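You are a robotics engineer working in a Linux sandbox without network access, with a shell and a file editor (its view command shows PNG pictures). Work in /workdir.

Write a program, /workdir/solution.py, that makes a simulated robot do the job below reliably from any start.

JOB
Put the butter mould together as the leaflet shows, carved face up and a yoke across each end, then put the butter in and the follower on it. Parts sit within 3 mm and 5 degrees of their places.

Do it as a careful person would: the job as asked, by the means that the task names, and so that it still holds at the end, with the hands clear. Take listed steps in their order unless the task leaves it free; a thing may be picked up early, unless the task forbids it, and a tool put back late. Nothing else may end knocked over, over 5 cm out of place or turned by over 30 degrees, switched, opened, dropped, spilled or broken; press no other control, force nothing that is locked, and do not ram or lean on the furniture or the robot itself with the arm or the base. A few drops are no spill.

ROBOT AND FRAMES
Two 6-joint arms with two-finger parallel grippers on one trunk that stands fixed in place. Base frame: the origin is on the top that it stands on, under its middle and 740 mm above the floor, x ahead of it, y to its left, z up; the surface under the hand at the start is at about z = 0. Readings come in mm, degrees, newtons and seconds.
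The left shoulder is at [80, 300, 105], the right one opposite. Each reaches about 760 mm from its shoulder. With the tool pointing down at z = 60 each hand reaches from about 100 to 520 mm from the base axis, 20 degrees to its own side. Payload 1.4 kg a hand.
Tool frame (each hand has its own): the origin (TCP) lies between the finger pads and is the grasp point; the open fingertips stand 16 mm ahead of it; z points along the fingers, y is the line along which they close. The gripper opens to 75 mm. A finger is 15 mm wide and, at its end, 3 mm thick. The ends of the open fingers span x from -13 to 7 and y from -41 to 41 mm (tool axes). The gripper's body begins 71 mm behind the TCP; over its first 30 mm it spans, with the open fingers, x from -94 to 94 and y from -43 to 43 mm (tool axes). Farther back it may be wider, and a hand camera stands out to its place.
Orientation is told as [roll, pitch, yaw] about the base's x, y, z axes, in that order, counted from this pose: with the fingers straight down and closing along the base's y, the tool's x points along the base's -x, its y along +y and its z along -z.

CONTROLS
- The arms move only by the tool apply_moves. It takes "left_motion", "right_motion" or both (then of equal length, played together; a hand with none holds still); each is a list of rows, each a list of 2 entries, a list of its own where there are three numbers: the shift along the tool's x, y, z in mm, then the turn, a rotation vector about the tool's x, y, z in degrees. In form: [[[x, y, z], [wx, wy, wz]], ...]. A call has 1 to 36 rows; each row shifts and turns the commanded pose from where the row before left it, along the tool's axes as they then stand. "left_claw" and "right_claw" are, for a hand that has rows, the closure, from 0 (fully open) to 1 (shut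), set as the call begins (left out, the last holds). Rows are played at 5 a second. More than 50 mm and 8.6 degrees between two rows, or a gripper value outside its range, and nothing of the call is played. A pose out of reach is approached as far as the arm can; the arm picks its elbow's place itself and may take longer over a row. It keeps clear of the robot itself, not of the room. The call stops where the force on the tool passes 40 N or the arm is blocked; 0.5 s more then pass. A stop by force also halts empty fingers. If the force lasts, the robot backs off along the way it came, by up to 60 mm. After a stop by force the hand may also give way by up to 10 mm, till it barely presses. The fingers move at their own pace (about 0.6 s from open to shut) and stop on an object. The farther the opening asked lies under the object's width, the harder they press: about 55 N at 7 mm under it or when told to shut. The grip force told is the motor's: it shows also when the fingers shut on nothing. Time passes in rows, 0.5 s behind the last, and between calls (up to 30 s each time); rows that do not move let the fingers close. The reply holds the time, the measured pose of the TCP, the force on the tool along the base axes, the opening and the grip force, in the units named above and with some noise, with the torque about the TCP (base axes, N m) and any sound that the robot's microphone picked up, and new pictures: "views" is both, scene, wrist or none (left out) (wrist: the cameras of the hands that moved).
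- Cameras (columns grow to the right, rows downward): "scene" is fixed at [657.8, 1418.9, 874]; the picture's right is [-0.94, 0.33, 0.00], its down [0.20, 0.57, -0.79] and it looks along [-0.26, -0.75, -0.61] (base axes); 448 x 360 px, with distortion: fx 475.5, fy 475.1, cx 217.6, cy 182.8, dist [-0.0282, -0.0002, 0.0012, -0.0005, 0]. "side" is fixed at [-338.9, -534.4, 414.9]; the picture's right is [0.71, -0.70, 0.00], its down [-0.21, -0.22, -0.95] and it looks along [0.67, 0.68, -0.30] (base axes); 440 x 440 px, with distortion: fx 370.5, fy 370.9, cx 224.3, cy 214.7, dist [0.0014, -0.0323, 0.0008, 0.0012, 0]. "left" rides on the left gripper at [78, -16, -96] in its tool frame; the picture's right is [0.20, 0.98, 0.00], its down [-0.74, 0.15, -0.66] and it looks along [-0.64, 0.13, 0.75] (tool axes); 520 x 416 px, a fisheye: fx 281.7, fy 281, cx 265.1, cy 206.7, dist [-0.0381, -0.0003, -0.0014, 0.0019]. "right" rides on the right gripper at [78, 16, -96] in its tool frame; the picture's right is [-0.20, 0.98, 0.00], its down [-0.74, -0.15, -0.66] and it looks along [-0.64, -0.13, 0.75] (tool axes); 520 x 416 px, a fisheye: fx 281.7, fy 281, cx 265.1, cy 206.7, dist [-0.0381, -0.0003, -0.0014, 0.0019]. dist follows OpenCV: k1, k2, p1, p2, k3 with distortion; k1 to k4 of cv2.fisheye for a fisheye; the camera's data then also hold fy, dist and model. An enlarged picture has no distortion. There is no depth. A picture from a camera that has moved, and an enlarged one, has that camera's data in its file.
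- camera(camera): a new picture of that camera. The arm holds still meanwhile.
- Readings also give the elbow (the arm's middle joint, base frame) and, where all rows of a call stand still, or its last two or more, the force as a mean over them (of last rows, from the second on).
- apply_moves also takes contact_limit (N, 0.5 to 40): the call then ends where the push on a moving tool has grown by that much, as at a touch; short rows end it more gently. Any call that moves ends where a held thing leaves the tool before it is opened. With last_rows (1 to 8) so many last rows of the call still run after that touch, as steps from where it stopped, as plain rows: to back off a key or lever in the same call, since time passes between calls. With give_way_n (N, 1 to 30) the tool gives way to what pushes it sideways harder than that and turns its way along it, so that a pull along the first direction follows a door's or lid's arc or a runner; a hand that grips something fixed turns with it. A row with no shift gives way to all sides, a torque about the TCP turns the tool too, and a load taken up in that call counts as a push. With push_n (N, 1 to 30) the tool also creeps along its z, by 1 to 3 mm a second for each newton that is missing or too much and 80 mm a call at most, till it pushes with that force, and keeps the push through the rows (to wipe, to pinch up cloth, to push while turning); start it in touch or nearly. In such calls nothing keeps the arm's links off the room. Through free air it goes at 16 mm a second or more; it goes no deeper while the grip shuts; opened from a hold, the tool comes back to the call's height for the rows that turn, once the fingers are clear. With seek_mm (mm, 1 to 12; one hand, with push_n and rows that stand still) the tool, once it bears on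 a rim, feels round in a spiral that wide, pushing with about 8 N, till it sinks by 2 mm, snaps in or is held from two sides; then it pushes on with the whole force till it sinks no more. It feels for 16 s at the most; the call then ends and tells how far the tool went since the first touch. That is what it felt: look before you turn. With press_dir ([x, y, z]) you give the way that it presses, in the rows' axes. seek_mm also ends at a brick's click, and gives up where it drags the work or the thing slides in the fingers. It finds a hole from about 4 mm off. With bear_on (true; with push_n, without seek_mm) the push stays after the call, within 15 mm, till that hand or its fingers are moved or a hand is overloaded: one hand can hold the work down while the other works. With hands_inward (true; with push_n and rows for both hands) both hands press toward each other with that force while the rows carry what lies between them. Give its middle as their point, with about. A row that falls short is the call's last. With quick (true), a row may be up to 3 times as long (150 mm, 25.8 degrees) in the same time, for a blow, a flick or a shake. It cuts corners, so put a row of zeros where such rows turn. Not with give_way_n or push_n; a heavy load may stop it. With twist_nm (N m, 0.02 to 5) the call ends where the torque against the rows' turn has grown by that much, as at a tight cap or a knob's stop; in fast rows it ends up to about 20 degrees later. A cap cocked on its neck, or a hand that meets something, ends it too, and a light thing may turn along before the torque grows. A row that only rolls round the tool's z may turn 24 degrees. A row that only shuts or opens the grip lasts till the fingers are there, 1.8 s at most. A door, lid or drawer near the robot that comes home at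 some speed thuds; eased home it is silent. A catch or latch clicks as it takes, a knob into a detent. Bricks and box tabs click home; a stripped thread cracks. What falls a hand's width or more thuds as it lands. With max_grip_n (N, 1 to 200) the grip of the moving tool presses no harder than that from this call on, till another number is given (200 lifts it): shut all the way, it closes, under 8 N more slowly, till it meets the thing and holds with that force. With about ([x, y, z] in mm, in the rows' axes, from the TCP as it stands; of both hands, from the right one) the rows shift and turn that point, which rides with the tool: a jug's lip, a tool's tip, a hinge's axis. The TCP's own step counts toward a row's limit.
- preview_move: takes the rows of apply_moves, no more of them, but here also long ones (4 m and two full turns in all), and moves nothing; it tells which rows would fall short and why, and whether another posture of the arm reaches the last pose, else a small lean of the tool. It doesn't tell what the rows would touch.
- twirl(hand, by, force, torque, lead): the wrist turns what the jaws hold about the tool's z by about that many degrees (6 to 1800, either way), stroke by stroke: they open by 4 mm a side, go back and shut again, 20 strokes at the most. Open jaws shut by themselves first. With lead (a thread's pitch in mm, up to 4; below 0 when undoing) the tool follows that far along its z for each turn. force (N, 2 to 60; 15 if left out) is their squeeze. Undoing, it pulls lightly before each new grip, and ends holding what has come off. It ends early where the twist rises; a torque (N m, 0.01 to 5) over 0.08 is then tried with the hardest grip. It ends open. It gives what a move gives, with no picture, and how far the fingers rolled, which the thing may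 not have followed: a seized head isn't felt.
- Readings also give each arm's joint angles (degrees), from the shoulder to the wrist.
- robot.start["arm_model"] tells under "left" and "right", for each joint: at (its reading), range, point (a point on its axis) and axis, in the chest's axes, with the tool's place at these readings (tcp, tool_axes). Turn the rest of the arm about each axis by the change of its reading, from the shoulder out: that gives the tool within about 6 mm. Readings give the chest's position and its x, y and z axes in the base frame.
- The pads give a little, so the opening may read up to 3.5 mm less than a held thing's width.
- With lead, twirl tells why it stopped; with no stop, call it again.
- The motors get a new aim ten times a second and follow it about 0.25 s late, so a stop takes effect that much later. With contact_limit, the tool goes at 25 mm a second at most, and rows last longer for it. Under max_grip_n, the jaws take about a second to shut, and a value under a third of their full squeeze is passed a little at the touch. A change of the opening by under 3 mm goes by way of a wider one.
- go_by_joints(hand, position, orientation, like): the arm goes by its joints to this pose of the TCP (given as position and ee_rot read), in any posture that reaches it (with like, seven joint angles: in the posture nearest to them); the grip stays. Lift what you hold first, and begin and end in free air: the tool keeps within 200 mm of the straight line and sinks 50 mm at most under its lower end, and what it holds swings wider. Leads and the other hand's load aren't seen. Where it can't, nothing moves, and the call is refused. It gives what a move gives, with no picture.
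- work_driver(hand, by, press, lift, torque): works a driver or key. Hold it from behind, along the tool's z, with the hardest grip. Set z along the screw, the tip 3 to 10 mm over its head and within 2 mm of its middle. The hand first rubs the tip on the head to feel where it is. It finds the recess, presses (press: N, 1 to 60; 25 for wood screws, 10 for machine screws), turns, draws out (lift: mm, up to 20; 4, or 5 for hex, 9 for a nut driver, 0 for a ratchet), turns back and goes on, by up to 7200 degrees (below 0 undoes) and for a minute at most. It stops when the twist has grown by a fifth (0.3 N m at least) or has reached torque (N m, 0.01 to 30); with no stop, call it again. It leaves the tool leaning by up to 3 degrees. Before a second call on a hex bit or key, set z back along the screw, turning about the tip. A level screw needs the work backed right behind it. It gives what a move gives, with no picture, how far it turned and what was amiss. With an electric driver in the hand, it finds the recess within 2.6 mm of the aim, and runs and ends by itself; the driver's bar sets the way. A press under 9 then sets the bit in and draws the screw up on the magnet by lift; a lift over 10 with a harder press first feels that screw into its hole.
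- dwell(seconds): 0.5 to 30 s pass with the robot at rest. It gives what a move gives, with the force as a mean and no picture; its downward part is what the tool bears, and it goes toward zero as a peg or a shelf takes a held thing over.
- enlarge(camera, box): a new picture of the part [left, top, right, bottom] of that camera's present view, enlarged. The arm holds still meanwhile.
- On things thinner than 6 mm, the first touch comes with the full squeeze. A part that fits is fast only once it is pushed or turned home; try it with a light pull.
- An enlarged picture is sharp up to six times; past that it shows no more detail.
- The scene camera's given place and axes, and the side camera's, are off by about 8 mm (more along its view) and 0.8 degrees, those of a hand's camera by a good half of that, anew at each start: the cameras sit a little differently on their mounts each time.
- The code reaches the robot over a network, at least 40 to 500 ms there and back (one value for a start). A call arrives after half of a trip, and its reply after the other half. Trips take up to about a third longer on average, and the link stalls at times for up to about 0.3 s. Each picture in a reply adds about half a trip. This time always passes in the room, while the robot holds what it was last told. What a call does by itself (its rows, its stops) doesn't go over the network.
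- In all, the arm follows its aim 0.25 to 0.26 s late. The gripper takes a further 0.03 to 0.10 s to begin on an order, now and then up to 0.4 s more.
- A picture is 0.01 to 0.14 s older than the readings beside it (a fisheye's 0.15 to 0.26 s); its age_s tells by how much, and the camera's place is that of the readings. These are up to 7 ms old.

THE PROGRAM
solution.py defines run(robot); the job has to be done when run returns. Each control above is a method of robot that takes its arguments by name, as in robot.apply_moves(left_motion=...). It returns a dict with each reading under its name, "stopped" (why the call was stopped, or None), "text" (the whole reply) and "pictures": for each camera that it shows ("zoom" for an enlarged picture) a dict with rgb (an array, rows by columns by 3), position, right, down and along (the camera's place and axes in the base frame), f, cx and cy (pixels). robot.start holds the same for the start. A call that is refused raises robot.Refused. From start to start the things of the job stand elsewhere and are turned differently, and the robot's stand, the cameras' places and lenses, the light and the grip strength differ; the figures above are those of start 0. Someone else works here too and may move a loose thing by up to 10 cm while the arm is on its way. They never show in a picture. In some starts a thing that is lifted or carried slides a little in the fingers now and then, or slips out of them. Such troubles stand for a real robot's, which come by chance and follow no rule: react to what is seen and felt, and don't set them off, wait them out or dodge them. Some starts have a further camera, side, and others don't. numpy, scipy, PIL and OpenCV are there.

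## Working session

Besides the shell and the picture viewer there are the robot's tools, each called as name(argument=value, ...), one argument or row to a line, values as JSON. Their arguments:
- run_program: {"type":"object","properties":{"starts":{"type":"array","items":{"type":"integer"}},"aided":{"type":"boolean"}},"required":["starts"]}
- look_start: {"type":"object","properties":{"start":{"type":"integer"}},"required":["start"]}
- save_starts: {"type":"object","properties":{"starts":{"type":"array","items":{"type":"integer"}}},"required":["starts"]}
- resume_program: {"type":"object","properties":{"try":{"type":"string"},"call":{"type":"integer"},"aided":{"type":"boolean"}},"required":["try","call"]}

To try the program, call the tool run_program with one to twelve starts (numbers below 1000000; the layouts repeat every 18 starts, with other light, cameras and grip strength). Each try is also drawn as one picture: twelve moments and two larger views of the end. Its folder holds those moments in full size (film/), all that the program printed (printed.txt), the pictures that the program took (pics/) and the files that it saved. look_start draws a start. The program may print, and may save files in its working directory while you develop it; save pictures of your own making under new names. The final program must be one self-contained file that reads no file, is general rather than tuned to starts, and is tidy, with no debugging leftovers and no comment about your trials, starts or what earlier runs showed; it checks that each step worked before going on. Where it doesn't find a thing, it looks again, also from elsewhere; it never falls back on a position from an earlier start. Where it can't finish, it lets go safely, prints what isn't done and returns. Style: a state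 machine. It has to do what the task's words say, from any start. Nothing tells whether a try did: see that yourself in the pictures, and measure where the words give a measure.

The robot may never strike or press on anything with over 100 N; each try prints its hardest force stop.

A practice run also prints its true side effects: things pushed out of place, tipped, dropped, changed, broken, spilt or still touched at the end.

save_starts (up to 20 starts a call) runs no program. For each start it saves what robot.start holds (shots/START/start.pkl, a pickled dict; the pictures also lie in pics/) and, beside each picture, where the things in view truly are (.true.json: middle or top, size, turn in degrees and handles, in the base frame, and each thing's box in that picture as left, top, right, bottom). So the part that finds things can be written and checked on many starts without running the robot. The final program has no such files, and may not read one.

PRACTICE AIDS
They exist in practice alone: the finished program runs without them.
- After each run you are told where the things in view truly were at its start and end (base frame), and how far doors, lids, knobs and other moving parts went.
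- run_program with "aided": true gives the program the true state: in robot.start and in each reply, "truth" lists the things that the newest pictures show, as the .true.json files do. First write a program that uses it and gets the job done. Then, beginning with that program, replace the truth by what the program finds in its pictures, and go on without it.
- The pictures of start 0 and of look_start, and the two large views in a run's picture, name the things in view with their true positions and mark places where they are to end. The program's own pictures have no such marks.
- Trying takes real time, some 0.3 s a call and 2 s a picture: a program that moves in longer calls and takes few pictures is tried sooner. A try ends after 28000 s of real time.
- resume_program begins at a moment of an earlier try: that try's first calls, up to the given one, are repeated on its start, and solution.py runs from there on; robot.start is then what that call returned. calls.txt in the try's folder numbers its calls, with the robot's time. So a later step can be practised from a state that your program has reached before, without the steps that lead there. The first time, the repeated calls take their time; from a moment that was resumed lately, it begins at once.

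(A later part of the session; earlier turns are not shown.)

```bash
cd /workdir; cat src/a_geometry.py; cat dev/trace.py dev/miss.py dev/scen.py dev/build.py
```

```text
import itertools
import re
from contextlib import suppress
from dataclasses import dataclass, replace
from enum import Enum

import cv2
import numpy as np
from scipy.ndimage import maximum_filter1d
from scipy.spatial import ConvexHull
from scipy.spatial.distance import cdist
from scipy.spatial.transform import Rotation

X, Y, Z = np.eye(3)
DEG = np.pi / 180
HANDS = ("left", "right")


# ---------------------------------------------------------------- rigid motions
# A pose is a 4 x 4 matrix in mm; a twist is (shift, rotation vector) in the pose's own axes.

def unit(vectors):
    return vectors / (np.linalg.norm(vectors, axis=-1, keepdims=True) + 1e-12)


def nearest_axis(vector):
    return np.sign(vector) * np.eye(3)[np.abs(vector).argmax()]


def rot(vector):
    return Rotation.from_rotvec(vector).as_matrix()


def pose(position=(0, 0, 0), rotation=None):
    out = np.eye(4)
    out[:3, 3] = position
    if rotation is not None:
        out[:3, :3] = rotation
    return out


def turn(axis, degrees):
    return pose(rotation=rot(axis * degrees * DEG))


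def flat(x, y, z, yaw):
    return pose((x, y, z), rot(Z * yaw * DEG))


def inverse(T):
    return pose(-T[:3, :3].T @ T[:3, 3], T[:3, :3].T)


def apply(T, points):
    return np.asarray(points, float) @ T[:3, :3].T + T[:3, 3]


def from_twist(twist):
    return pose(twist[:3], rot(twist[3:]))


def to_twist(T):
    return np.r_[T[:3, 3], Rotation.from_matrix(T[:3, :3]).as_rotvec()]


def adjoint(T):
    """Carries a twist from the axes of T into the axes in which T is given."""
    R = T[:3, :3]
    return np.block([[R, np.cross(T[:3, 3], R.T).T], [np.zeros((3, 3)), R]])


def raised(T, height):
    return pose((0, 0, height)) @ T


def yaw_of(T):
    return np.arctan2(T[1, 0], T[0, 0]) / DEG


def tilt_of(T):
    return np.arccos(np.clip(T[2, 2], -1, 1)) / DEG


def spread(shift, angle):
    """Covariance of a twist from its deviations in mm and degrees (one or three of each)."""
    return np.diag(np.r_[np.ones(3) * shift, np.ones(3) * angle * DEG] ** 2)


# ---------------------------------------------------------------- solid models

def box(xs, ys, zs):
    return np.array(list(itertools.product(xs, ys, zs)), float)


def drum(*rings):
    """A turned piece from (radius, z) pairs."""
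    angles = np.arange(12) * np.pi / 6
    return np.array([(radius * np.cos(a), radius * np.sin(a), z) for a in angles for radius, z in rings])


def line(start, end):
    """A mark: point, tangent and outward direction along a level line."""
    step = np.subtract(end, start)
    return [(point, unit(step), Z) for point in np.linspace(start, end, int(np.linalg.norm(step) / 2))]


def circle(radius, z):
    spokes = rot(np.outer(np.linspace(0, 2 * np.pi, int(6 * radius), endpoint=False), Z)) @ X
    return [(radius * spoke + z * Z, np.cross(Z, spoke), Z) for spoke in spokes]


def mirrored(piece, axis):
    return [piece, piece * (1 - 2 * axis)]


class Shape:
    """A union of convex pieces, given by their planes, with points along its creases."""

    def __init__(self, planes, corners, creases):
        most = max(map(len, planes))
        self.planes = np.array([np.vstack([p, np.tile(p[0], (most - len(p), 1))]) for p in planes])
        self.corners, self.creases = corners, creases
        self.points, self.tangents, self.normals = creases[:, 0], creases[:, 1], creases[:, 2]
        self.low, self.high = corners.min(0), corners.max(0)
        self.middle = (self.low + self.high) / 2
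        self.hull_points = np.vstack([corners[ConvexHull(corners).vertices], self.points[::max(len(creases) // 70, 1)]])
        self.radius = np.linalg.norm(corners, axis=1).max()

    @classmethod
    def of(cls, *pieces, rounded=(), marks=()):
        """From the corners of each piece. Rounded pieces show no creases; marks on the top count as such."""
        everything = [*pieces, *rounded]
        planes = [np.unique(ConvexHull(piece).equations.round(5) + 0.0, axis=0) for piece in everything]
        solid = cls(planes, np.vstack(everything), np.zeros((0, 3, 3)))
        creases = {tuple(np.floor(crease[0] / 1.2)): crease
                   for piece, faces in zip(pieces, planes) for crease in solid._creases_of(piece, faces)}
        return cls(planes, solid.corners, np.array([*creases.values(), *marks]).reshape(-1, 3, 3))

    @classmethod
    def joined(cls, solids):
        """From (shape, pose) pairs."""
        planes = [faces @ inverse(T) for shape, T in solids for faces in shape.planes]
        creases = [shape.creases @ T[:3, :3].T + np.outer(X, T[:3, 3]) for shape, T in solids]
        return cls(planes, np.vstack([apply(T, shape.corners) for shape, T in solids]), np.vstack(creases))

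    def _creases_of(self, piece, planes):
        """Point, tangent and outward direction along those edges of a piece that show on the union."""
        around = (np.arange(24) + 0.5) * np.pi / 12
        on_face = np.abs(piece @ planes[:, :3].T + planes[:, 3]) < 0.01
        for i, j in itertools.combinations(range(len(piece)), 2):
            faces = planes[on_face[i] & on_face[j], :3]
            length = np.linalg.norm(piece[j] - piece[i])
            if len(faces) != 2 or length < 2:
                continue
            along = (piece[j] - piece[i]) / length
            count = int(length / 1.5)
            points = piece[i] + np.outer((np.arange(count) + 0.5) / count * length, along)
            ring = np.outer(np.cos(around), faces[0]) + np.outer(np.sin(around), np.cross(along, faces[0]))
            inside = (self.distance((points[:, None] + 0.2 * ring).reshape(-1, 3)) < 0).reshape(count, -1)
            for point, filled in zip(points, inside):
                if abs(filled.mean() - 0.5) > 0.07 and 0 < filled.mean() < 0.9:
                    yield np.array([point, along, unit(ring[~filled].mean(0))])

    def distance(self, points):
        """How far the points lie outside (at least); negative inside."""
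        pieces, faces, _ = self.planes.shape
        planes = self.planes.reshape(-1, 4)
        return (points @ planes[:, :3].T + planes[:, 3]).reshape(-1, pieces, faces).max(2).min(1)

    def hit(self, origin, rays):
        """The distance along each ray to the shape; inf where it misses."""
        pieces, faces, _ = self.planes.shape
        normals = self.planes[:, :, :3].reshape(-1, 3)
        gap = -(normals @ origin + self.planes[:, :, 3].ravel())
        slope = rays @ normals.T + 1e-12
        reach = (gap / slope).reshape(-1, pieces, faces)
        entering = (slope < 0).reshape(reach.shape)
        near = np.where(entering, reach, 0).max(2)
        far = np.where(entering, np.inf, reach).min(2)
        return np.where(near < far, near, np.inf).min(1)


def first_hits(solids, rays):
    """For unit rays from the origin: the distance to the nearest of the (shape, pose) solids, and its index."""
    depth, index = np.full(len(rays), np.inf), np.full(len(rays), -1)
    for i, (shape, T) in enumerate(solids):
        centre = T[:3, 3]
        ahead = np.maximum(rays @ centre, 0)
        close = np.flatnonzero(centre @ centre - ahead ** 2 < shape.radius ** 2)
        if len(close):
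            found = shape.hit(-T[:3, :3].T @ centre, rays[close] @ T[:3, :3])
            nearer = found < depth[close]
            depth[close[nearer]], index[close[nearer]] = found[nearer], i
    return depth, index


def gap_to(solids, points):
    gap = 50.0
    for shape, T in solids:
        local = (points - T[:3, 3]) @ T[:3, :3]
        local = local[np.all((local > shape.low - gap) & (local < shape.high + gap), axis=1)]
        if len(local):
            gap = min(gap, shape.distance(local).min())
    return gap

import os as _os
np.set_printoptions(precision=1,suppress=True,linewidth=200)
_LOG=open('trace.txt','w'); _ST={'calls':0,'t':0,'pic':0}
def _say(*a): print('[%d %.0fs]'%(_ST['calls'],_ST['t']),*a,file=_LOG,flush=True)
def _tw(T): return to_twist(T)/[1,1,1,DEG,DEG,DEG]
def _wrap(cls,name,after):
    f=getattr(cls,name)
    def g(self,*a,**k):
        r=f(self,*a,**k); after(self,r,*a,**k); return r
    setattr(cls,name,g)
for _s in State:
    if _s is not State.DONE:
        def _mk(n):
            f=getattr(Job,n)
            def g(self):
                _say('==',n.upper(),self.plan.part.kind.name if self.plan and n not in('choose','search') else '')
                try: r=f(self)
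                except Exception as e: _say('!!',type(e).__name__,str(e)[:300]); raise
                if n=='choose' and self.plan: p=self.plan; _say('plan',p.part.kind.name,p.arm.hand,'x %.0f lean %.0f seat %s cost %.1f'%(apply(p.grip,[0,0,PAD])[0],180-tilt_of(p.grip),p.seat,p.cost),p.part.pose()[:3,3],*(['RIGHTING',apply(p.grip,[0,0,PAD]),p.width,p.opening] if p.righting else ['DRAG',p.goal[:3,3]] if not p.width else []))
                if n=='offer' and self.onward: p=self.onward; _say('meet',p.goal[:3,3],apply(p.grip,[0,0,PAD]),'lean %.0f cost %.1f'%(180-tilt_of(p.grip),p.cost),self.arm.joints,p.arm.solve(p.goal@p.grip)[0])
                return r
            setattr(Job,n,g)
        _mk(_s.name.lower())
_fits=[]
_si=Job.sits
def _sits(self,part):
    e=min((_tw(inverse(self.scene.base.pose()@g)@part.pose()) for _,g in self.scene.free_seats(part.kind)),key=np.linalg.norm); m=min(self.scene.misfit(part,g) for _,g in self.scene.free_seats(part.kind)); r=_si(self,part); _say('sits',part.kind.name,e,'m%.1f'%m,r); return r
Job.sits=_sits
_sp=Scene.splay
def _splay(self,arm):
    _fits.clear(); r=_sp(self,arm); _say('  SPLAY %.1f'%r,*['q%.2f %s'%(f.quality,_tw(inverse(e)@f.pose)) for f,e in _fits if f]); return r
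Scene.splay=_splay
_wrap(Scene,'misfit',lambda s,r,p,g:any(a.held is p for a in s.arms) and _say('  HELDFIT',p.kind.name,'m%.1f'%r,_tw(inverse(s.base.pose()@g)@p.pose())))
_ex=Scene.examine
def _examine(self,arm):
    H=self.other(arm); b=H.held.local; p=H.pads(); _fits.clear(); r=_ex(self,arm)
    d=arm.camera.pose()[:3,3]-H.tool.pose()[:3,3]
    _say('  EXAMINED',r,'change',_tw(inverse(p)@inverse(b)@H.held.local@p),'dist %.0f facing %.2f'%(np.linalg.norm(d),unit(d)@H.tool.pose()[:3,1]))
    _DUMP.append((_ST['calls'],arm.hand,'',0,[(t.kind.name,inverse(arm.camera.pose())@t.pose()) for t in self.things if self.known(t)])); return r
Scene.examine=_examine
_SETS=[]; _ff=Scene.find_fallen
def _find(self,part):
    import pickle
    _SETS.append(dict(kind=part.kind.name,place=part.local[:3,3].copy(),heading=yaw_of(part.local),call=_ST['calls'],truth=_ST['r'].get('truth'),solids=[(t.kind.name,t.pose()) for t in self.things if self.known(t)],
        snaps=[(np.uint8(p.image+.5),p.lens.focal,p.lens.centre,p.lens.bend,np.uint8(np.minimum(p.clear,255)),c) for p,c in self.snapshots[-5:]],limit=self.table.limit.copy(),n=len(self.snapshots)))
    pickle.dump(_SETS,open('fallen.pkl','wb')); r=_ff(self,part)
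    _say('  FALLEN',part.kind.name,r,len(self.snapshots),*([apply(part.pose(),part.shape.middle),'up',part.pose()[2,:3]] if r else [])); return r
Scene.find_fallen=_find
_wrap(Picture,'fit',lambda s,r,sh,e,*a,**k:_fits.append((r,e)))
_tr=Scene.track; _DUMP=[]
_wrap(Belief,'surprise',lambda s,r,*a:_ST.setdefault('s',r))
def _track(self,pic,arm,thing):
    _fits.clear(); _ST.pop('s',0); r=_tr(self,pic,arm,thing); su=_ST.get('s',0)
    if r is False or su>3.5 or thing.parent or (r and thing is self.base and arm.held):
        _say('  track',thing.kind.name,r,'s%.1f'%su,*['q%.2f %s'%(f.quality,_tw(inverse(e)@f.pose)) for f,e in _fits if f])
    return r
Scene.track=_track
_wrap(Scene,'study',lambda self,r,arm,*a:_DUMP.append((_ST['calls'],arm.hand,'',0,[(t.kind.name,inverse(arm.camera.pose())@t.pose()) for t in self.things if self.known(t)])))
_wrap(Scene,'detect',lambda s,r,p,a,t,o,*x,**k:r and _say('  found',t.kind.name,t.pose()[:3,3],'%.0f tilt %.0f'%(yaw_of(t.pose()),tilt_of(t.pose()))))
_fi=Fitting.__init__
def _finit(self,*a): _fi(self,*a); _ST['fit']=self
Fitting.__init__=_finit
def _moved(tag):
    def f(self,r,T,*a,**k):
        T=T[-1] if isinstance(T,list) else T; F=_ST.get('fit'); e=self.tool.pose()@inverse(T)
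        if self.held and F and F.plan.part is self.held and np.linalg.norm((F.seat()-self.held.pose())[:2,3])<20:
            want=inverse(F.seat())@T@self.held.local; got=inverse(F.seat())@self.held.pose()
            L=F.kind.leads; c=np.array([F.corner[0]*L[0].half,F.corner[1]*L[1].half,L[1].level]); sg=np.array([*F.corner,1]); sr=np.array([-F.corner[1],F.corner[0],1])
            _say('  ',tag,'want',(apply(want,c)-c)*sg,'got',(apply(got,c)-c)*sg,_tw(got)[3:]*sr,'F',np.array(_ST['r'][self.hand+'_contact_force'])@F.seat()[:3,:3]*sg)
        else: _say('  ',tag,'err',self.tool.pose()[:3,3]-T[:3,3],_tw(e)[3:],'w %.1f'%self.opening)
    return f
_wrap(Arm,'glide',_moved('glide')); _wrap(Arm,'settle',_moved('settle'))
_wrap(Arm,'grip',lambda s,r,*a,**k:_say('   grip',a,'w %.1f'%s.opening,'N',_ST['r'][s.hand+'_grip_force']))
_run0=Job.run
def _keep(job,name):
    import pickle,io
    class P(pickle.Pickler):
        def persistent_id(s,o):
            if o is job.robot: return 'robot'
            if isinstance(o,Kind): return o.name
            if isinstance(o,Shape) and any(o is k.shape for k in _KINDS.values()): return '#'+next(n for n,k in _KINDS.items() if k.shape is o)
    f=io.BytesIO(); P(f).dump(job); open('job_%03d_%s.pkl'%(_ST['calls'],name),'wb').write(f.getvalue())
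_KINDS={k.name:k for k in (BASE,PRINT,SIDE,END,YOKE,BUTTER,FOLLOWER,SIDE_HOLDER,END_HOLDER)}
def _body(robot):
    class Count:
        start=robot.start; Refused=robot.Refused
        def __getattr__(s,n):
            def f(**k):
                r=getattr(robot,n)(**k); _ST['calls']+=1
                if 't' in r: _ST['t']=r['t']; _ST['r']=r
                if r.get('stopped'): _say('  STOPPED',r['stopped'])
                for key in r:
                    if 'sound' in key or 'heard' in key: _say('  SOUND',r[key])
                return r
            return f
    try: _run(Count())
    finally:
        import pickle; pickle.dump(_DUMP,open('dump.pkl','wb'))
def run(robot):
    _guard(robot,_body,3600)

# ---- misplaces the first attempt at some parts on purpose
_seat0=Fitting.seat; _ins0=Job.insert; _ERR={}; _MR=[]
def _insert(self):
    if not _MR: _MR.append(np.random.default_rng(int(self.robot.start['pictures']['left']['rgb'].sum())))
    part,R=self.plan.part,_MR[0]; _ERR['now']=np.eye(4)
    if part not in _ERR:
        _ERR[part]=1; s=R.choice((-1,1),3)
        if part.kind is END: _ERR['now']=flat(R.uniform(1,3)*s[0],0,0,R.uniform(2.5,6)*s[1])
        if part.kind is BUTTER: _ERR['now']=flat(R.uniform(2.5,5)*s[0],0,0,0)
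        if part.kind is YOKE and R.random()<.5: _ERR['now']=flat(0,R.uniform(0,3)*s[0],0,R.uniform(2,4)*s[1])
        _say('  MISS',_tw(_ERR['now']))
    try: return _ins0(self)
    finally: _ERR['now']=np.eye(4)
Job.insert=_insert
Fitting.seat=lambda self:_seat0(self)@_ERR.get('now',np.eye(4))

# ---- lets parts go on purpose: TESTS gives the chance and the share of tipped drops for each kind
TESTS={'print block':(1,1),'side board':(1,0)}; UPTO=2; ONCE=True
del LEAFLET_ORDER[UPTO:]
_carry=Job.carry; _seen=set(); _R=None
def _dropping(self):
    global _R
    arm,part,scene=self.plan.arm,self.plan.part,self.scene
    if _R is None: _R=np.random.default_rng(int(self.robot.start['pictures']['left']['rgb'].sum()))
    key=part.kind if ONCE else part; chance,tipped=TESTS.get(part.kind.name,(0,0))
    if key in _seen or self.plan.seat is None: return _carry(self)
    _seen.add(key)
    if _R.random()>=chance: return _carry(self)
    self.use(arm)
    if _R.random()<tipped:
        spot=next(self.planner.free_spots(part)); n=20000; load=arm.load()
        parts=poses_from(Rotation.random(n,random_state=1).as_matrix(),np.zeros(3),spot[:3,3]+_R.uniform((-30,-30,110),(30,30,200),(n,3)))
        tools=parts@inverse(part.local); q,room=arm.solve(tools); low=(tools[:,2,:3]@load[::7].T+tools[:,2,3:]).min(1)
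        for i in np.argsort(np.maximum(parts[:,2,2],-.6)+2*np.abs(tools[:,2,1])+9*(tools[:,2,2]>-.1)+low/300+9*(room<5)+9*(low<112))[:30]:
            way=self.planner.body_gap(arm,q[i],load)>15 and scene.table.gap(apply(tools[i],load))>10 and self.planner.way(arm,q[i],load)
            if way: break
        arm.travel(way); _say('DROP tipped',part.kind.name,part.pose()[:3,3],'%.0f'%tilt_of(part.pose())); arm.play([arm.command]*3,opening=75)
        raise Setback('let go on purpose')
    way=self.planner.way(arm,self.planner.aloft(arm,arm.solve(Fitting(scene,self.plan).waiting())[0],arm.load()),arm.load())
    poses=arm.steps([arm.kinematics.solve(arm.command)[0],*way],40); k=min(len(poses)-1,int(_R.integers(4,len(poses)+1)))
    arm.play(poses[:k]); _say('DROP',part.kind.name,part.pose()[:3,3]); arm.play(poses[k:k+3],opening=min(75,part.kind.width+12))
    raise Setback('let go on purpose')
Job.carry=_dropping
_gr=Planner.grips
def _grips(kind):
    G,C=_gr(kind)
    if kind not in _seen and TESTS.get(kind.name,(0,0))[1]==1: C=C+12*(np.abs(G[:,2,2])>.8)
    return G,C
Planner.grips=staticmethod(_grips)
_ff2=Scene.find_fallen
def _few(self,part):
    if len(self.snapshots)>6: raise KeyboardInterrupt
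    return _ff2(self,part)
Scene.find_fallen=_few
_ch=Job.choose
def _choose(self):
    if self.setbacks>8 or (UPTO==2 and any(t.kind is SIDE and t.seat is not None and t in _was for t in self.scene.things)): return State.FINISH
    r=_ch(self); _was.update(t for t in self.scene.things if t.fallen); return r
_was=set(); Job.choose=_choose
import glob,sys
def source(dev=None):
    s=''.join(open(f).read() for f in sorted(glob.glob('/workdir/src/*.py')))
    if dev:
        s=s.replace('\ndef run(robot):','\ndef _run(robot):')+open('/workdir/dev/watch.py').read()+''.join(open(f'/workdir/dev/{d}').read() for d in dev.split('+'))
    return s
if __name__=='__main__':
    s=source(sys.argv[1] if len(sys.argv)>1 else None); compile(s,'solution','exec'); open('/workdir/solution.py','w').write(s); print(len(s.splitlines()),'lines')
```

```bash
cd /workdir; cat dev/lib.py dev/show.py; ls dev; ls /workdir; ls tries 2>/dev/null | tail -5
```

```text
import os
for v in('OMP_NUM_THREADS','OPENBLAS_NUM_THREADS'): os.environ[v]='1'
import sys,pickle,time,glob,json
sys.path.insert(0,'/workdir/dev')
import build
open('/workdir/dev/_all.py','w').write(build.source())
from _all import *
cv2.setNumThreads(1)
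np.set_printoptions(precision=2,suppress=True,linewidth=190)
def tile(ims,out,cols=2):
    h=max(i.shape[0] for i in ims); w=max(i.shape[1] for i in ims); rows=-(-len(ims)//cols)
    W=np.zeros((rows*h,cols*w,3),np.uint8)
    for k,i in enumerate(ims): W[k//cols*h:k//cols*h+i.shape[0],k%cols*w:k%cols*w+i.shape[1]]=i
    cv2.imwrite(out,W[...,::-1])
def overlay(pic,rgb,items,scale=1.5,gain=1.3):
    im=cv2.resize(np.clip(rgb*gain,0,255).astype(np.uint8),None,fx=scale,fy=scale,interpolation=cv2.INTER_CUBIC)
    for k,(sh,T) in enumerate(items):
        for p in pic.creases_in_view(sh,T,[x for j,x in enumerate(items) if j!=k],3000)[0]:
            x,y=((p+0.5)*scale-0.5).round().astype(int); im[y,x]=(0,255,0)
    return im
def tw(T): return to_twist(T)/[1,1,1,DEG,DEG,DEG]
def truth(s):
    th={}
    for f in glob.glob(f'/workdir/shots/{s%18}/pics/*.true.json'):
        for t in json.load(open(f))['things']: th[(t['name'],tuple(t['centre']))]=t
    return list(th.values())
NAMES={'mould base':(BASE,0),'carved print block':(PRINT,0),'dark yoke':(YOKE,90),'block of cold butter':(BUTTER,0),'follower with a knob':(FOLLOWER,0),'side board holder':(SIDE_HOLDER,0),'end board holder':(END_HOLDER,90)}
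def true_poses(s):
    return [(NAMES[t['name']][0],flat(*t['centre'][:2],max(0,t['centre'][2]-18) if 'butter' in t['name'] else 0,t['yaw']+NAMES[t['name']][1])) for t in truth(s) if t['name'] in NAMES]
class Stub:
    Refused=RuntimeError
    def __init__(s,st): s.start=st
def true_scene(s):
    S=Scene(Stub(pickle.load(open(f'/workdir/shots/{s%18}/start.pkl','rb')))); left=true_poses(s)
    for t in S.things:
        if t.parent is None:
            k=next(i for i,(kk,G) in enumerate(left) if kk is t.kind); S.belief.place(t,None,left.pop(k)[1],spread(.5,.3)); t.lost=False
    S.table.limit=np.full(len(Tabletop.YS),645.)
    S.table.votes[:]=1
    for t in truth(s):
        if t['name']=='leaflet':
            T=flat(*t['centre'][:2],0,t['yaw']); P=apply(T,[(u,-t['size'][1]/2,0) for u in(-t['size'][0]/2,t['size'][0]/2)]); P=P[np.argsort(P[:,1])]
            m=(Tabletop.YS>P[0,1]-30)&(Tabletop.YS<P[1,1]+30); S.table.limit[m]=np.interp(Tabletop.YS[m],P[:,1],P[:,0])-8
    return S
ASKED=[0]
_real=np.vstack([surface_points(Shape.of(box((-94,9),(-25,25),(-101,-68)),box((-70,-15),(-40,40),(-240,-68))),12),surface_points(CAMERA_CASE,18)])
def fake_oracle(arm,T):
    ASKED[0]+=1; P=apply(T,np.vstack([_real,finger_points(75)]))
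    return gap_to_post(arm.kinematics.foot+5*Z,56,P)>0 and gap_to_post(np.array([20,0,30]),55,P)>0 and gap_to_post(np.array([0,0,500]),30,P)>0
"""show.py run call[,call...] [overlay] [x0 y0 x1 y1]: pictures of a traced run with the believed things drawn in"""
from lib import *
KINDS={k.name:k for k in (BASE,PRINT,SIDE,END,YOKE,BUTTER,FOLLOWER,SIDE_HOLDER,END_HOLDER)}
def load(run):
    d=glob.glob(f'/workdir/runs/{run}*')[-1]
    return pickle.load(open(d+'/log.pkl','rb')),pickle.load(open(d+'/dump.pkl','rb'))
def shot(log,c):
    p=log[c][2]['pictures']; h='left' if 'left' in p else 'right'; return h,p[h]
def draw(log,dump,c,over=True,scale=1.5):
    h,s=shot(log,c); L=Lens(log[0][2]['pictures'][h]); pic=Picture(s['rgb'],L,L.clear_view([]))
    e=[x for x in dump if x[0]==c]
    return overlay(pic,s['rgb'],[(KINDS[n].shape,T) for n,T in e[-1][4]] if e and over else [],scale)
if __name__=='__main__':
    log,dump=load(sys.argv[1]); mode=sys.argv[3] if len(sys.argv)>3 else '1'; b=list(map(int,sys.argv[4:8])) or [0,0,520,416]
    sc=min(780/(b[2]-b[0]),624/(b[3]-b[1])); ims=[]
    for c in map(int,sys.argv[2].split(',')):
        for m in mode: ims.append(draw(log,dump,c,m=='1',sc)[int(b[1]*sc):int(b[3]*sc),int(b[0]*sc):int(b[2]*sc)])
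    tile(ims,'/tmp/show.png',min(2,len(ims)))
_all.py
anch.py
anch2.py
anch3.py
anch4.py
armfit.py
bench.pkl
bench.py
bfound.pkl
build.py
c_kin.py
cams.py
cast.py
det.py
detall.py
drops.py
dropshow.py
edges.py
exp1.py
exp2.py
exp3.py
exp4.py
fallen.py
feas.py
feas2.py
fing.py
fing2.py
fit1.pkl
fit1.py
fit2.py
found.pkl
hue1.py
hue2.py
ins.py
ins2.py
insp.py
kin0.py
lag.py
lag2.py
lag3.py
lag4.py
layouts.py
lean.py
lib.py
m1.png
m2.png
miss.py
mkbench.py
mkposes.py
mock0.py
mock1.py
mock2.py
mont.py
pivot.py
poses.py
q.py
replay.py
right1.py
right2.py
rubs.py
scen.py
scenes0.png
scenes1.png
sets.py
show.py
starts.pkl
survey1.py
swing.py
swing2.py
t1.py
t2.py
t3.py
topview.py
trace.py
v0.py
watch.py
dev
pics
runs
shots
solution.py
src
start0
```

```bash
cd /workdir; cat src/d_vision.py src/d_vision2.py
```

```text
# ---------------------------------------------------------------- pictures

RANDOM = np.random.default_rng(0)
TABLE = np.float32([118, 141, 156])     # every picture is balanced so that the blue table has this colour


def warmth_of(colours):
    return (colours[..., 0] - colours[..., 2]) / (colours.sum(-1) + 20)


class Lens:
    """A hand's fisheye. Points are in the camera's axes: right, down, along."""

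    def __init__(self, data):
        self.focal, self.centre = np.float32([data["f"], data["fy"]]), np.float32([data["cx"], data["cy"]])
        self.bend = np.float32([*data["dist"][::-1], 1])
        self.size = data["rgb"].shape[1::-1]
        colours = cv2.blur(np.float32(data["rgb"]), (7, 7)).reshape(-1, 3)
        colours = colours[colours.sum(1) > np.percentile(colours.sum(1), 45)]
        self.table = np.median(colours[warmth_of(colours) < np.percentile(warmth_of(colours), 25)], axis=0)     # the coolest thing in view

    def project(self, points):
        off_axis = np.hypot(points[..., 0], points[..., 1]) + 1e-9
        angle = np.arctan2(off_axis, points[..., 2])
        scale = angle * np.polyval(self.bend, np.minimum(angle, 1.3) ** 2) / off_axis
        return points[..., :2] * scale[..., None] * self.focal + self.centre

    def rays(self, pixels):
        offset = (pixels - self.centre) / self.focal
        angle = bent = np.linalg.norm(offset, axis=1)
        for _ in range(4):
            angle = bent / np.polyval(self.bend, angle ** 2)
        return np.column_stack([unit(offset) * np.sin(angle)[:, None], np.cos(angle)])

    def depth(self, solids, grain):
        """For each pixel, the distance to the solids; zero beyond the picture's round rim."""
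        width, height = self.size[0] // grain, self.size[1] // grain
        pixels = (np.mgrid[:width, :height].T.reshape(-1, 2) + 0.5) * grain - 0.5
        depth = np.where(np.linalg.norm(pixels - self.centre, axis=1) < 278, first_hits(solids, self.rays(pixels))[0], 0)
        return cv2.resize(depth.reshape(height, width), self.size, interpolation=cv2.INTER_NEAREST)

    def clear_view(self, solids):
        """For each pixel, how many pixels it lies from the rim of the picture and from these solids."""
        return cv2.distanceTransform(np.pad(np.uint8(self.depth(solids, 4) == np.inf), 1), cv2.DIST_L2, 3)[1:-1, 1:-1]


def lookup(layer, pixels):
    """The layer's values at a two-dimensional array of pixels; zero outside."""
    return cv2.remap(layer, np.asarray(pixels, np.float32), None, cv2.INTER_LINEAR)


@dataclass
class Fit:
    pose: np.ndarray
    information: np.ndarray     # of a twist of that pose, from the edges alone
    pull: np.ndarray            # what the edges still ask for at that pose
    quality: float              # the share of the visible creases that the picture shows


class Picture:
    """Fits solid models to the edges in one picture of a hand's camera."""

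    def __init__(self, rgb, lens, clear):
        self.lens, self.clear = lens, clear
        sharp, soft = (cv2.GaussianBlur(np.float32(rgb), (0, 0), blur) for blur in (0.7, 1.06))
        table = (warmth_of(soft * TABLE / lens.table) < -0.035) & (clear > 3)
        gain = TABLE / (np.median(soft[table], axis=0) if table.sum() > 2000 else lens.table)
        self.image, soft = gain * sharp, gain * soft
        self.slopes = [cv2.Sobel(self.image, cv2.CV_32F, *order, ksize=3, scale=1 / 8) for order in ((1, 0), (0, 1))]
        self.darkness = 0.25 * np.log(110 / (soft.mean(2) + 10))
        self.warmth, self.hue = warmth_of(soft), np.log((soft + 6) / (TABLE + 6)) @ np.float32([1, -2, 1])
        self.pale = np.float32((np.abs(self.warmth) < 0.04) & (self.darkness < 0))

    def at(self, layer, points):
        return lookup(layer, self.lens.project(points)[None])[0] if len(points) else np.zeros(0)

    def shows(self, points):
        return self.at(self.clear, points) > 3

    def colour(self, shape, T, others):
        """Where the shape would be: the share of the picture that is warm, and its hue."""
        points = apply(T, shape.points[::3] - 4 * shape.normals[::3])
        points = points[self.shows(points)]
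        points = points[first_hits([(shape, T), *others], unit(points))[1] == 0]
        return (np.mean(self.at(self.warmth, points) > 0), np.median(self.at(self.hue, points))) if len(points) > 5 else (0, 0)

    def knob(self, kind, T):
        """1 where the knob of such a thing shows, -1 where it is missing, 0 where there is none to be seen."""
        knob = apply(T, [kind.knob * Z])
        if kind.knob and self.shows(knob)[0] and first_hits([(kind.shape, T)], unit(knob))[0][0] > np.linalg.norm(knob) - 18:
            return 1 if self.at(self.hue, knob)[0] > 0.07 else -1
        return 0

    def resembles(self, kind, shape, T, others):
        warm, hue = self.colour(shape, T, others)
        return warm > 0.8 and kind.hues[0] < hue < kind.hues[1]

    def creases_in_view(self, shape, T, others, most):
        """Pixels on visible creases, their normals, how a twist moves them, and on which side the background lies."""
        points = apply(T, shape.points)
        chosen = RANDOM.permutation(np.flatnonzero(self.shows(points)))[:2 * most]
        solids = [(shape, T), *others]
        chosen = chosen[first_hits(solids, unit(points[chosen]))[0] > np.linalg.norm(points[chosen], axis=1) - 0.6][:most]
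        points = points[chosen]
        pixels = self.lens.project(points)
        along = unit(self.lens.project(points + 0.1 * shape.tangents[chosen] @ T[:3, :3].T) - pixels)
        normals = along[:, ::-1] * (-1, 1)
        shifts = np.einsum("kij,ij->ik", self.lens.project(points + 0.01 * T[:3, :3].T[:, None]) - pixels, normals) * 100
        behind, ahead = (first_hits(solids, self.lens.rays(pixels + step * normals))[1] < 0 for step in (-1.5, 1.5))
        return pixels, normals, np.hstack([shifts, np.cross(shape.points[chosen], shifts)]), 1 * behind - 1 * ahead

    def _edges_across(self, pixels, normals, outline, offsets, cue):
        """Along each normal: the edge strength, and how well an edge there would suit. The cue is high on the thing."""
        across, along = normals[:, None], normals[:, None, ::-1] * (-1, 1)
        line = pixels[:, None] + across * offsets[:, None]
        slope = np.stack([sum(lookup(s, line + step * along) for step in (-1.5, 0, 1.5)) / 3 for s in self.slopes], -1)
        strength, aslant = (np.linalg.norm((slope * way[:, :, None]).sum(3), axis=2) for way in (across, along))
        contrast = np.maximum(strength - aslant, 0) / (lookup(self.image, line).mean(2) + 30)
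        rise = (lookup(cue, line + 2.5 * across) - lookup(cue, line - 2.5 * across)) * outline[:, None]
        suits = np.where(outline[:, None], np.clip(rise / 0.12, 0, 1), 0.6 * np.clip(lookup(cue, line) / 0.05, 0, 1))
        return strength, suits * contrast ** 2 / (contrast ** 2 + 0.04 ** 2)

    def _search(self, shape, T, covariance, others, cue):
        """The best pose within the covariance, by rounds of ever narrower random draws."""
        pixels, normals, J, outline = self.creases_in_view(shape, T, others, 250)
        if len(pixels) < 20:
            return T
        reach = int(min(70, 3 * np.sqrt(((J @ covariance) * J).sum(1).max()) + 3))
        suits = self._edges_across(pixels, normals, outline, np.arange(-reach, reach + 1.0), cue)[1]
        mean, scatter, stiffness = np.zeros(6), covariance, np.linalg.inv(covariance)
        for _ in range(9):
            blur = 0.35 * np.sqrt(((J @ scatter) * J).sum(1).mean())
            if blur < 0.15:
                break
            layer = cv2.GaussianBlur(maximum_filter1d(suits, 2 * int(blur / 2) + 1, axis=1), (0, 1), max(0.7 * blur, 0.4))
            draws = RANDOM.multivariate_normal(mean, scatter, 1200, check_valid="ignore")
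            columns = np.clip(np.rint(draws @ J.T) + reach, 0, 2 * reach).astype(int)
            score = 100 * layer[np.arange(len(J)), columns].mean(1) - 0.25 * ((draws @ stiffness) * draws).sum(1)
            best = draws[np.argsort(-score)[:50]]
            mean, scatter = best.mean(0), 1.2 * np.cov(best.T) + 0.1 * scatter
        return T @ from_twist(mean)

    def fit(self, shape, expected, covariance, others=(), dark=False):
        """The pose of a wooden, yellow or dark thing near the expected one; None if too little of it is in view."""
        cue = self.darkness if dark else self.warmth
        T = self._search(shape, expected, covariance, others, cue)
        T = self._search(shape, T, covariance / 9, others, cue)
        stiffness, offsets = np.linalg.inv(covariance), np.arange(-6, 6.1, 0.5)
        for width in (2.5, 1.5, 1.0):
            pixels, normals, J, outline = self.creases_in_view(shape, T, others, 500)
            if len(pixels) < 20:
                return None
            strength, suits = self._edges_across(pixels, normals, outline, offsets, cue)
            before, at, after = strength[:, :-2], strength[:, 1:-1], strength[:, 2:]
            peaks = ((at > before) & (at >= after)) * suits[:, 1:-1]
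            places = offsets[1:-1] + 0.5 * np.clip(0.5 * (before - after) / (before - 2 * at + after - 1e-6), -0.5, 0.5)
            step, drift, rows = np.zeros(6), to_twist(inverse(expected) @ T), np.arange(len(J))
            for _ in range(5):
                weights = peaks * np.exp(-0.5 * ((places - (J @ step)[:, None]) / width) ** 2)
                best = weights.argmax(1)
                weight, found = weights[rows, best], places[rows, best]
                information, pull = (J.T * weight) @ J / 2, J.T @ (weight * found) / 2
                step = np.linalg.solve(information + stiffness, pull - stiffness @ drift)
            T = T @ from_twist(step)
        share = 2 / (2 + len(J) / 30)       # the points of one edge err together
        return Fit(T, share * information, share * (pull - information @ step), (weight > 0.2).mean())


class Overhead:
    """A picture cast onto the table plane: 1 on warm things, 0 on the blue table, a half where it tells nothing."""

    CELL, HALF = 2, 260

    def __init__(self, picture, camera, explained):
        self.camera, self.eye = camera, camera[:3, 3]
        self.places = (np.mgrid[:2 * self.HALF, :2 * self.HALF].T - self.HALF) * self.CELL + self.eye[:2]
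        pixels = picture.lens.project(apply(inverse(camera), np.pad(self.places, ((0, 0), (0, 0), (0, 1)))))
        warmth = lookup(picture.warmth, pixels)
        self.seen = lookup(picture.clear, pixels) > 2
        self.table = self.seen & (warmth < -0.045)
        top = np.zeros(self.seen.shape, np.uint8)
        blue = cv2.findNonZero(cv2.erode(self.table.astype(np.uint8), np.ones((9, 9))))
        if blue is not None:
            cv2.fillConvexPoly(top, cv2.convexHull(blue), 1)
        self.top = top > 0
        telling = self.seen & (cv2.dilate(top, np.ones((25, 25))) > 0) & (lookup(picture.lens.clear_view(explained), pixels) > 0)
        self.layer = cv2.GaussianBlur(np.where(telling, np.clip((warmth + 0.035) / 0.1, 0, 1), 0.5), (0, 0), 0.7)

    def _under(self, spots, points):
        """The layer behind each point of a thing set down at each (x, y, yaw)."""
        x, y, yaw = spots.astype(np.float32).T[:, :, None]
        stretch = np.float32(self.eye[2] / (self.eye[2] - points[:, 2]) / self.CELL)
        u, v = np.float32(points[:, :2].T)
        column = (x - np.float32(self.eye[0]) + np.cos(yaw) * u - np.sin(yaw) * v) * stretch
        row = (y - np.float32(self.eye[1]) + np.sin(yaw) * u + np.cos(yaw) * v) * stretch
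        return self.layer[tuple(np.clip(i + self.HALF + 0.5, 0, 2 * self.HALF - 1).astype(np.int32) for i in (row, column))]

    def spot(self, shape):
        """Poses, standing on the table, in which the shape's outline suits the picture; the best first."""
        creases = shape.creases[RANDOM.permutation(len(shape.creases))[:160]]
        inner, outer = (creases[:, 0] + step * creases[:, 2] for step in (-4, 5))
        near = cv2.dilate((self.layer > 0.8).astype(np.uint8), np.ones((21, 21)))[::2, ::2] > 0
        near &= self.top[::2, ::2]
        places = (self.places[::2, ::2][near] - self.eye[:2]) * (1 - shape.middle[2] / self.eye[2]) + self.eye[:2]
        spots = np.column_stack([np.repeat(places, 48, axis=0), RANDOM.uniform(0, 2 * np.pi, 48 * len(places))])
        for count, least in ((3, 0.6), (14, 0.75)):
            spots = spots[self._under(spots, inner[:count]).mean(1) > least]
        spots = spots[RANDOM.permutation(len(spots))[:20000]]
        for jitter in (3, 1.5, 0):
            score = 1.5 * self._under(spots, inner).mean(1) - self._under(spots, outer).mean(1)
            spots = spots[np.argsort(-score)[:300]]
            spots = spots[np.sort(np.unique(np.round(spots / (12, 12, 0.3)), axis=0, return_index=True)[1])][:40]
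            if jitter:
                spots = np.repeat(spots, 40, axis=0)
                spots += RANDOM.normal(0, jitter, spots.shape) * (1, 1, 1.5 / shape.radius)
        rated = []
        for x, y, yaw in spots[:25]:
            T, here = flat(x, y, 0, yaw / DEG), np.array([[x, y, yaw]])
            beside = outer[first_hits([(shape, pose(-self.eye) @ T)], unit(apply(T, outer) - self.eye))[1] < 0]
            covered, free = self._under(here, inner).mean(), 1 - self._under(here, beside).sum() / max(len(beside), 1)
            if covered > 0.8 and free > 0.68:
                rated.append((covered + free, T))
        return [T for _, T in sorted(rated, key=lambda entry: -entry[0])]


class Tabletop:
    """Where the bare table has been seen, and how near the pale leaflet stands behind the work."""

    XS, YS, BACK = np.arange(100, 660, 10), np.arange(-800, 1000, 15), 490

    def __init__(self):
        self.cells = box(self.XS, self.YS, (0,))
        self.votes = np.full(len(self.cells), -1e-9)
        self.limit = np.full(len(self.YS), self.BACK)

    def learn(self, picture, camera, explained):
        points = apply(inverse(camera), self.cells)
        weight = picture.shows(points) * (300 / np.linalg.norm(points, axis=1)) ** 4
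        warmth, hidden = picture.at(picture.warmth, points), first_hits(explained, unit(points))[1] >= 0
        self.votes += weight * (0.001 + ~hidden * ((warmth < -0.045) - picture.at(picture.pale, points)))
        blocked = (self.votes.reshape(len(self.XS), -1) < 0) & (self.XS[:, None] >= self.BACK)
        blocked = np.vstack([blocked[:-1] & blocked[1:], np.ones(len(self.YS), bool)])
        self.limit = -maximum_filter1d(5 - self.XS[blocked.argmax(0)], 5)

    def bare(self, place, radius):
        return (self.votes[np.linalg.norm(self.cells - place, axis=1) < radius] > 0.05).all()

    def gap(self, points):
        """The room in front of the leaflet, which leans back."""
        return (np.interp(points[:, 1], self.YS, self.limit) + 0.3 * points[:, 2] - points[:, 0]).min() - 8


# ---------------------------------------------------------------- finding a part that lies anyhow

class Clues:
    """What one picture shows beyond the known solids: patches that are warm or hide their creases, and edges by direction."""

    WAYS = np.array([(np.cos(a), np.sin(a)) for a in np.arange(8) * np.pi / 8], np.float32)

    def __init__(self, picture, camera, solids):
        self.picture, self.lens, self.camera, self.view = picture, picture.lens, camera, inverse(camera)
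        self.solids = [(shape, self.view @ T) for shape, T in solids]
        depth, clear = self.lens.depth(self.solids, 2), picture.clear > 2
        self.depth = np.float32(clear * cv2.dilate(np.minimum(depth, 2000), np.ones((5, 5))))
        creases = [picture.creases_in_view(*solid, self.solids, 4000) for solid in self.solids]
        self.edges, expected, missed = [], 0, 0
        for c, s in self.WAYS:
            known = np.zeros(depth.shape, np.float32)
            for pixels, normals, *_ in creases:
                known.flat[self._index(pixels[np.abs(normals @ (c, s)) > 0.85])] = 1
            across, along = (np.linalg.norm(a * picture.slopes[0] + b * picture.slopes[1], axis=2) for a, b in ((c, s), (-s, c)))
            contrast = np.maximum(across - 1.5 * along, 0) / (picture.image.mean(2) + 30)
            edges = contrast ** 2 / (contrast ** 2 + 0.045 ** 2)
            self.edges.append(edges * (1 - 0.7 * cv2.dilate(known, np.ones((7, 7)))))
            expected, missed = expected + known, missed + known * (cv2.dilate(edges, np.ones((3, 3))) < 0.2)
        hidden = cv2.GaussianBlur(np.float32(2 * missed - 0.8 * expected), (0, 0), 4) / (cv2.GaussianBlur(expected, (0, 0), 4) + 0.04)
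        warm = np.where(picture.pale, -1, np.clip(picture.warmth / 0.05 + 0.3, -1, 1)) * clear
        self.warm = np.float32(np.where(cv2.dilate(np.uint8(depth < np.inf), np.ones((7, 7))), np.minimum(warm, hidden.clip(-0.2)), warm))

    def _index(self, pixels):
        """Where the pixels lie in a flattened layer."""
        column, row = (np.clip(pixels[..., i] + 0.5, 0, self.lens.size[i] - 1).astype(np.int32) for i in (0, 1))
        return row * self.lens.size[0] + column

    def _carry(self, poses, vectors, shift=1):
        T = np.float32(self.view @ poses)
        return np.float32(vectors) @ T[:, :3, :3].transpose(0, 2, 1) + shift * T[:, None, :3, 3]

    def warm_at(self, points):
        return self.warm.ravel()[self._index(self.lens.project(apply(self.view, points)))]

    def rate(self, poses, creases, inner, blur):
        """How well a part's creases and inner points suit the picture in each pose, allowing for so many pixels."""
        size = 2 * int(blur) + 1
        edges = np.stack([cv2.GaussianBlur(cv2.dilate(layer, np.ones((size, size))), (0, 0), 0.7 * blur) for layer in self.edges])
        points, tangents, outward = (self._carry(poses, creases[:, i], i == 0) for i in range(3))
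        distance, pixels, sideways = np.linalg.norm(points, axis=2), self.lens.project(points), unit(np.cross(points, tangents))
        normals = sideways[..., :2] - points[..., :2] * (sideways[..., 2] / (distance + points[..., 2]))[..., None]
        lean, facing = np.einsum("ijk,ijk->ij", sideways, outward), np.einsum("ijk,ijk->ij", points, outward) < 0
        step, outline = normals * (np.sign(lean) * (2.5 + blur))[..., None], np.abs(lean) > 0.7
        here, beside, within = (self._index(pixels + share * step) for share in (0, 1, -0.6))
        way = np.rint(np.arctan2(normals[..., 1], normals[..., 0]) * 8 / np.pi).astype(np.int32) % 8
        warm = self.warm.ravel()
        patch = np.where(outline, 0.5 * (warm[within] - np.maximum(warm[beside], 0)), 0.15 * warm[here])
        shown = (outline | facing) & (distance < self.depth.ravel()[here] + 3)
        area = warm[self._index(self.lens.project(self._carry(poses, inner)))].mean(1)
        return ((edges.reshape(8, -1)[way, here] - 0.3 + patch) * shown).mean(1) + 0.25 * area

    def judge(self, kind, T):
        """A close fit near the pose, the share of the creases in view, and by how much they and a knob speak for it."""
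        fit = self.picture.fit(kind.shape, self.view @ T, spread(2.5, 2.5), self.solids)
        if fit is None:
            return None, 0, 0
        shown = len(self.picture.creases_in_view(kind.shape, fit.pose, self.solids, 4000)[0]) / len(kind.shape.points)
        return fit, shown, shown * (2 * fit.quality - 1) + 0.3 * self.picture.knob(kind, fit.pose)


def poses_from(rotations, pivot, shifts):
    """Poses that turn about the pivot and then shift."""
    poses = np.tile(np.eye(4), (len(rotations), 1, 1))
    poses[:, :3, :3], poses[:, :3, 3] = rotations, pivot - rotations @ pivot + shifts
    return poses


def lowest(shape, poses):
    return (poses[:, 2, :3] @ shape.corners.T + poses[:, 2, 3:]).min(1)


class Relief:
    """How high the known solids stand over the table around a place."""

    CELL, HALF = 2, 200

    def __init__(self, solids, place):
        self.corner, eye = np.float32(place[:2] - self.CELL * self.HALF), np.append(place[:2], 20000)
        self.cells = box(*(start + self.CELL * np.arange(2 * self.HALF) for start in self.corner), (0,))
        rays = unit(self.cells - eye)
        depth = first_hits([(shape, pose(-eye) @ T) for shape, T in solids], rays)[0]
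        heights = np.float32(np.maximum(eye[2] + depth * rays[:, 2], 0)).reshape(2 * self.HALF, -1)
        self.heights = cv2.erode(heights, np.ones((3, 3))).ravel()

    def gaps(self, poses, points):
        """How high each point is above what lies under it, in each pose."""
        poses = np.float32(poses)
        x, y, z = (poses[:, :3, :3] @ np.float32(points.T) + poses[:, :3, 3:]).transpose(1, 0, 2)
        row, column = (np.clip((at - start) / self.CELL + 0.5, 0, 2 * self.HALF - 1).astype(np.int32) for at, start in zip((x, y), self.corner))
        return z - self.heights[row * 2 * self.HALF + column]

    def tumble(self, shape, poses):
        """Lowers the shape from each pose and lets it tip about what it touches, its middle staying over the same spot."""
        points, half = shape.hull_points, (shape.high - shape.low) / 2
        best, least = poses.copy(), np.full(len(poses), np.inf)
        for step in (14, 12, 10, 8, 6, 5, 4, 3, 2, 1.5, 1, 0.7, 0):
            gaps = self.gaps(poses, points)
            poses[:, 2, 3] -= gaps.min(1)
            height = poses[:, 2, :3] @ shape.middle + poses[:, 2, 3]
            best[height < least], least = poses[height < least], np.minimum(least, height)
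            lever = np.cross(points[gaps.argmin(1)] - shape.middle, poses[:, 2, :3])
            spin = lever / (half @ half - half ** 2)
            spin *= step / (np.sqrt((spin * lever).sum(1, keepdims=True)) + 0.1)
            poses = poses @ poses_from(rot(spin), shape.middle, 0)
        return best


def turned_over(shape, poses):
    """Each pose, and the same with the shape turned by half about each of its axes."""
    return (poses[:, None] @ poses_from(rot(np.pi * np.array([0 * X, X, Y, Z])), shape.points.mean(0), 0)).reshape(-1, 4, 4)


def distinct(shape, poses, apart, most):
    """The first of the poses in which the shape's box stands so many mm from where it does in the others."""
    corners = np.float32(poses[:, :3, :3] @ box(*zip(shape.low, shape.high)).T + poses[:, :3, 3:]).transpose(0, 2, 1)
    left, chosen = np.arange(len(poses)), []
    while len(left) and len(chosen) < most:
        chosen.append(left[0])
        left = left[np.linalg.norm(corners[left, :, None] - corners[left[0]], axis=3).min(2).mean(1) > apart]
    return poses[chosen]


def inner_points(shape):
    points = RANDOM.uniform(shape.low, shape.high, (600, 3))
    return points[shape.distance(points) < -2]


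def guess_poses(kind, views, relief, last, reach, back):
    """Poses in which a part that fell from the last one suits all the views, the best first: many are drawn, the better varied."""
    shape, count = kind.shape, 20000
    half, inner = (shape.high - shape.low) / 2, inner_points(shape)
    points = relief.cells + np.outer(relief.heights + half.min(), Z)
    warm, distance = np.array([view.warm_at(points) for view in views]), np.linalg.norm(points[:, :2] - last[:2, 3], axis=1)
    weights = (warm.min(0) > -0.5) * (points[:, 0] < back) * (1 + 6 * warm.mean(0).clip(0)) / (1 + (distance / reach) ** 4) + 1e-12
    spots = relief.cells[RANDOM.choice(len(weights), count, p=weights / weights.sum())]
    faces = rot(np.pi / 2 * np.array([0 * X, 2 * X, X, -X, Y, -Y]))
    odds = 1 / half[[2, 2, 1, 1, 0, 0]] ** 2 + np.eye(6)[0] / half.min() ** 2 / 2
    headings = yaw_of(last) * DEG + RANDOM.normal(0, 1, count) * RANDOM.choice((0.3, 3), count) + np.pi * RANDOM.integers(2, size=count)
    turns = rot(np.outer(headings, Z)) @ faces[RANDOM.choice(6, count, p=odds / odds.sum())]
    poses = relief.tumble(shape, poses_from(turns, shape.middle, spots - shape.middle))
    for blur, count, kept in ((6, 40, 75), (5, 50, 50), (4, 60, 30), (3, 80, 20), (2, 100, 12), (1.5, 120, 8), (1, 160, 6)):
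        creases, middles = shape.creases[RANDOM.permutation(len(shape.creases))[:count]], poses[:, :3, :3] @ shape.middle + poses[:, :3, 3]
        score = sum(view.rate(poses, creases, inner[:count // 2], blur) for view in views)
        score -= 0.02 * np.abs(relief.gaps(poses, shape.hull_points).min(1)).clip(1 + blur / 2, 12)
        score -= 0.06 * np.linalg.norm(middles[:, :2] - last[:2, 3], axis=1) / reach + 0.05 * (middles[:, 0] - back).clip(0)
        ranked = poses[np.argsort(-score)[:3300]]
        varied = distinct(shape, ranked, 20, kept)
        best = np.vstack([varied, distinct(shape, ranked, 4 + blur, kept)])
        poses = np.repeat(turned_over(shape, best), 400 // kept, axis=0)
        jitter = RANDOM.normal(0, 0.6 * blur, (len(poses), 6)) * RANDOM.random((len(poses), 1)) ** 0.5
        poses = np.vstack([best, poses @ poses_from(rot(jitter[:, 3:] / np.sqrt(half @ half - half ** 2)), shape.middle, jitter[:, :3])])
    return varied


def locate(kind, views, last, reach, back, hints, least):
    """A pose for a fallen part of this kind that the views bear out with the least quality, and its fit in each; or None."""
    shape, relief = kind.shape, Relief([(shape, views[0].camera @ T) for shape, T in views[0].solids], last[:3, 3])

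    def plausible(T):
        points = apply(T, shape.hull_points)
        room = min(points[:, 2].min(), gap_to(views[0].solids, apply(views[0].view, points)))
        hues = [hue for warm, hue in (view.picture.colour(shape, view.view @ T, view.solids) for view in views) if warm > 0.7]
        return -10 < room < 16 and len(hues) > 1 and kind.hues[0] - 0.05 < np.median(hues) < kind.hues[1] + 0.05

    def verdict(T):
        fits, shown, support = zip(*(view.judge(kind, T) for view in views))
        quality = sum(share * fit.quality for share, fit in zip(shown, fits) if fit) / (sum(shown) + 0.05)
        rating = sum(view.rate(T[None], shape.creases, inner_points(shape), 3)[0] for view in views)
        return sum(support) + 0.5 * rating, quality * (sum(share > 0.15 for share in shown) > 1), T, fits

    verdicts = [verdict(T) for T in [*guess_poses(kind, views, relief, last, reach, back), *hints] if plausible(T)]
    for _, _, T, _ in sorted(verdicts, key=lambda entry: -entry[1])[:2]:
        verdicts += map(verdict, filter(plausible, turned_over(shape, T[None])[1:] if not kind.reversible else []))
    _, _, T, fits = max((entry for entry in verdicts if entry[1] > least), key=lambda entry: entry[0], default=[None] * 4)
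    if fits and kind.reversible and T[2, 2] < 0:
        _, _, T, fits = verdict(turned_over(shape, T[None])[1])
    return fits and (T, fits)
```

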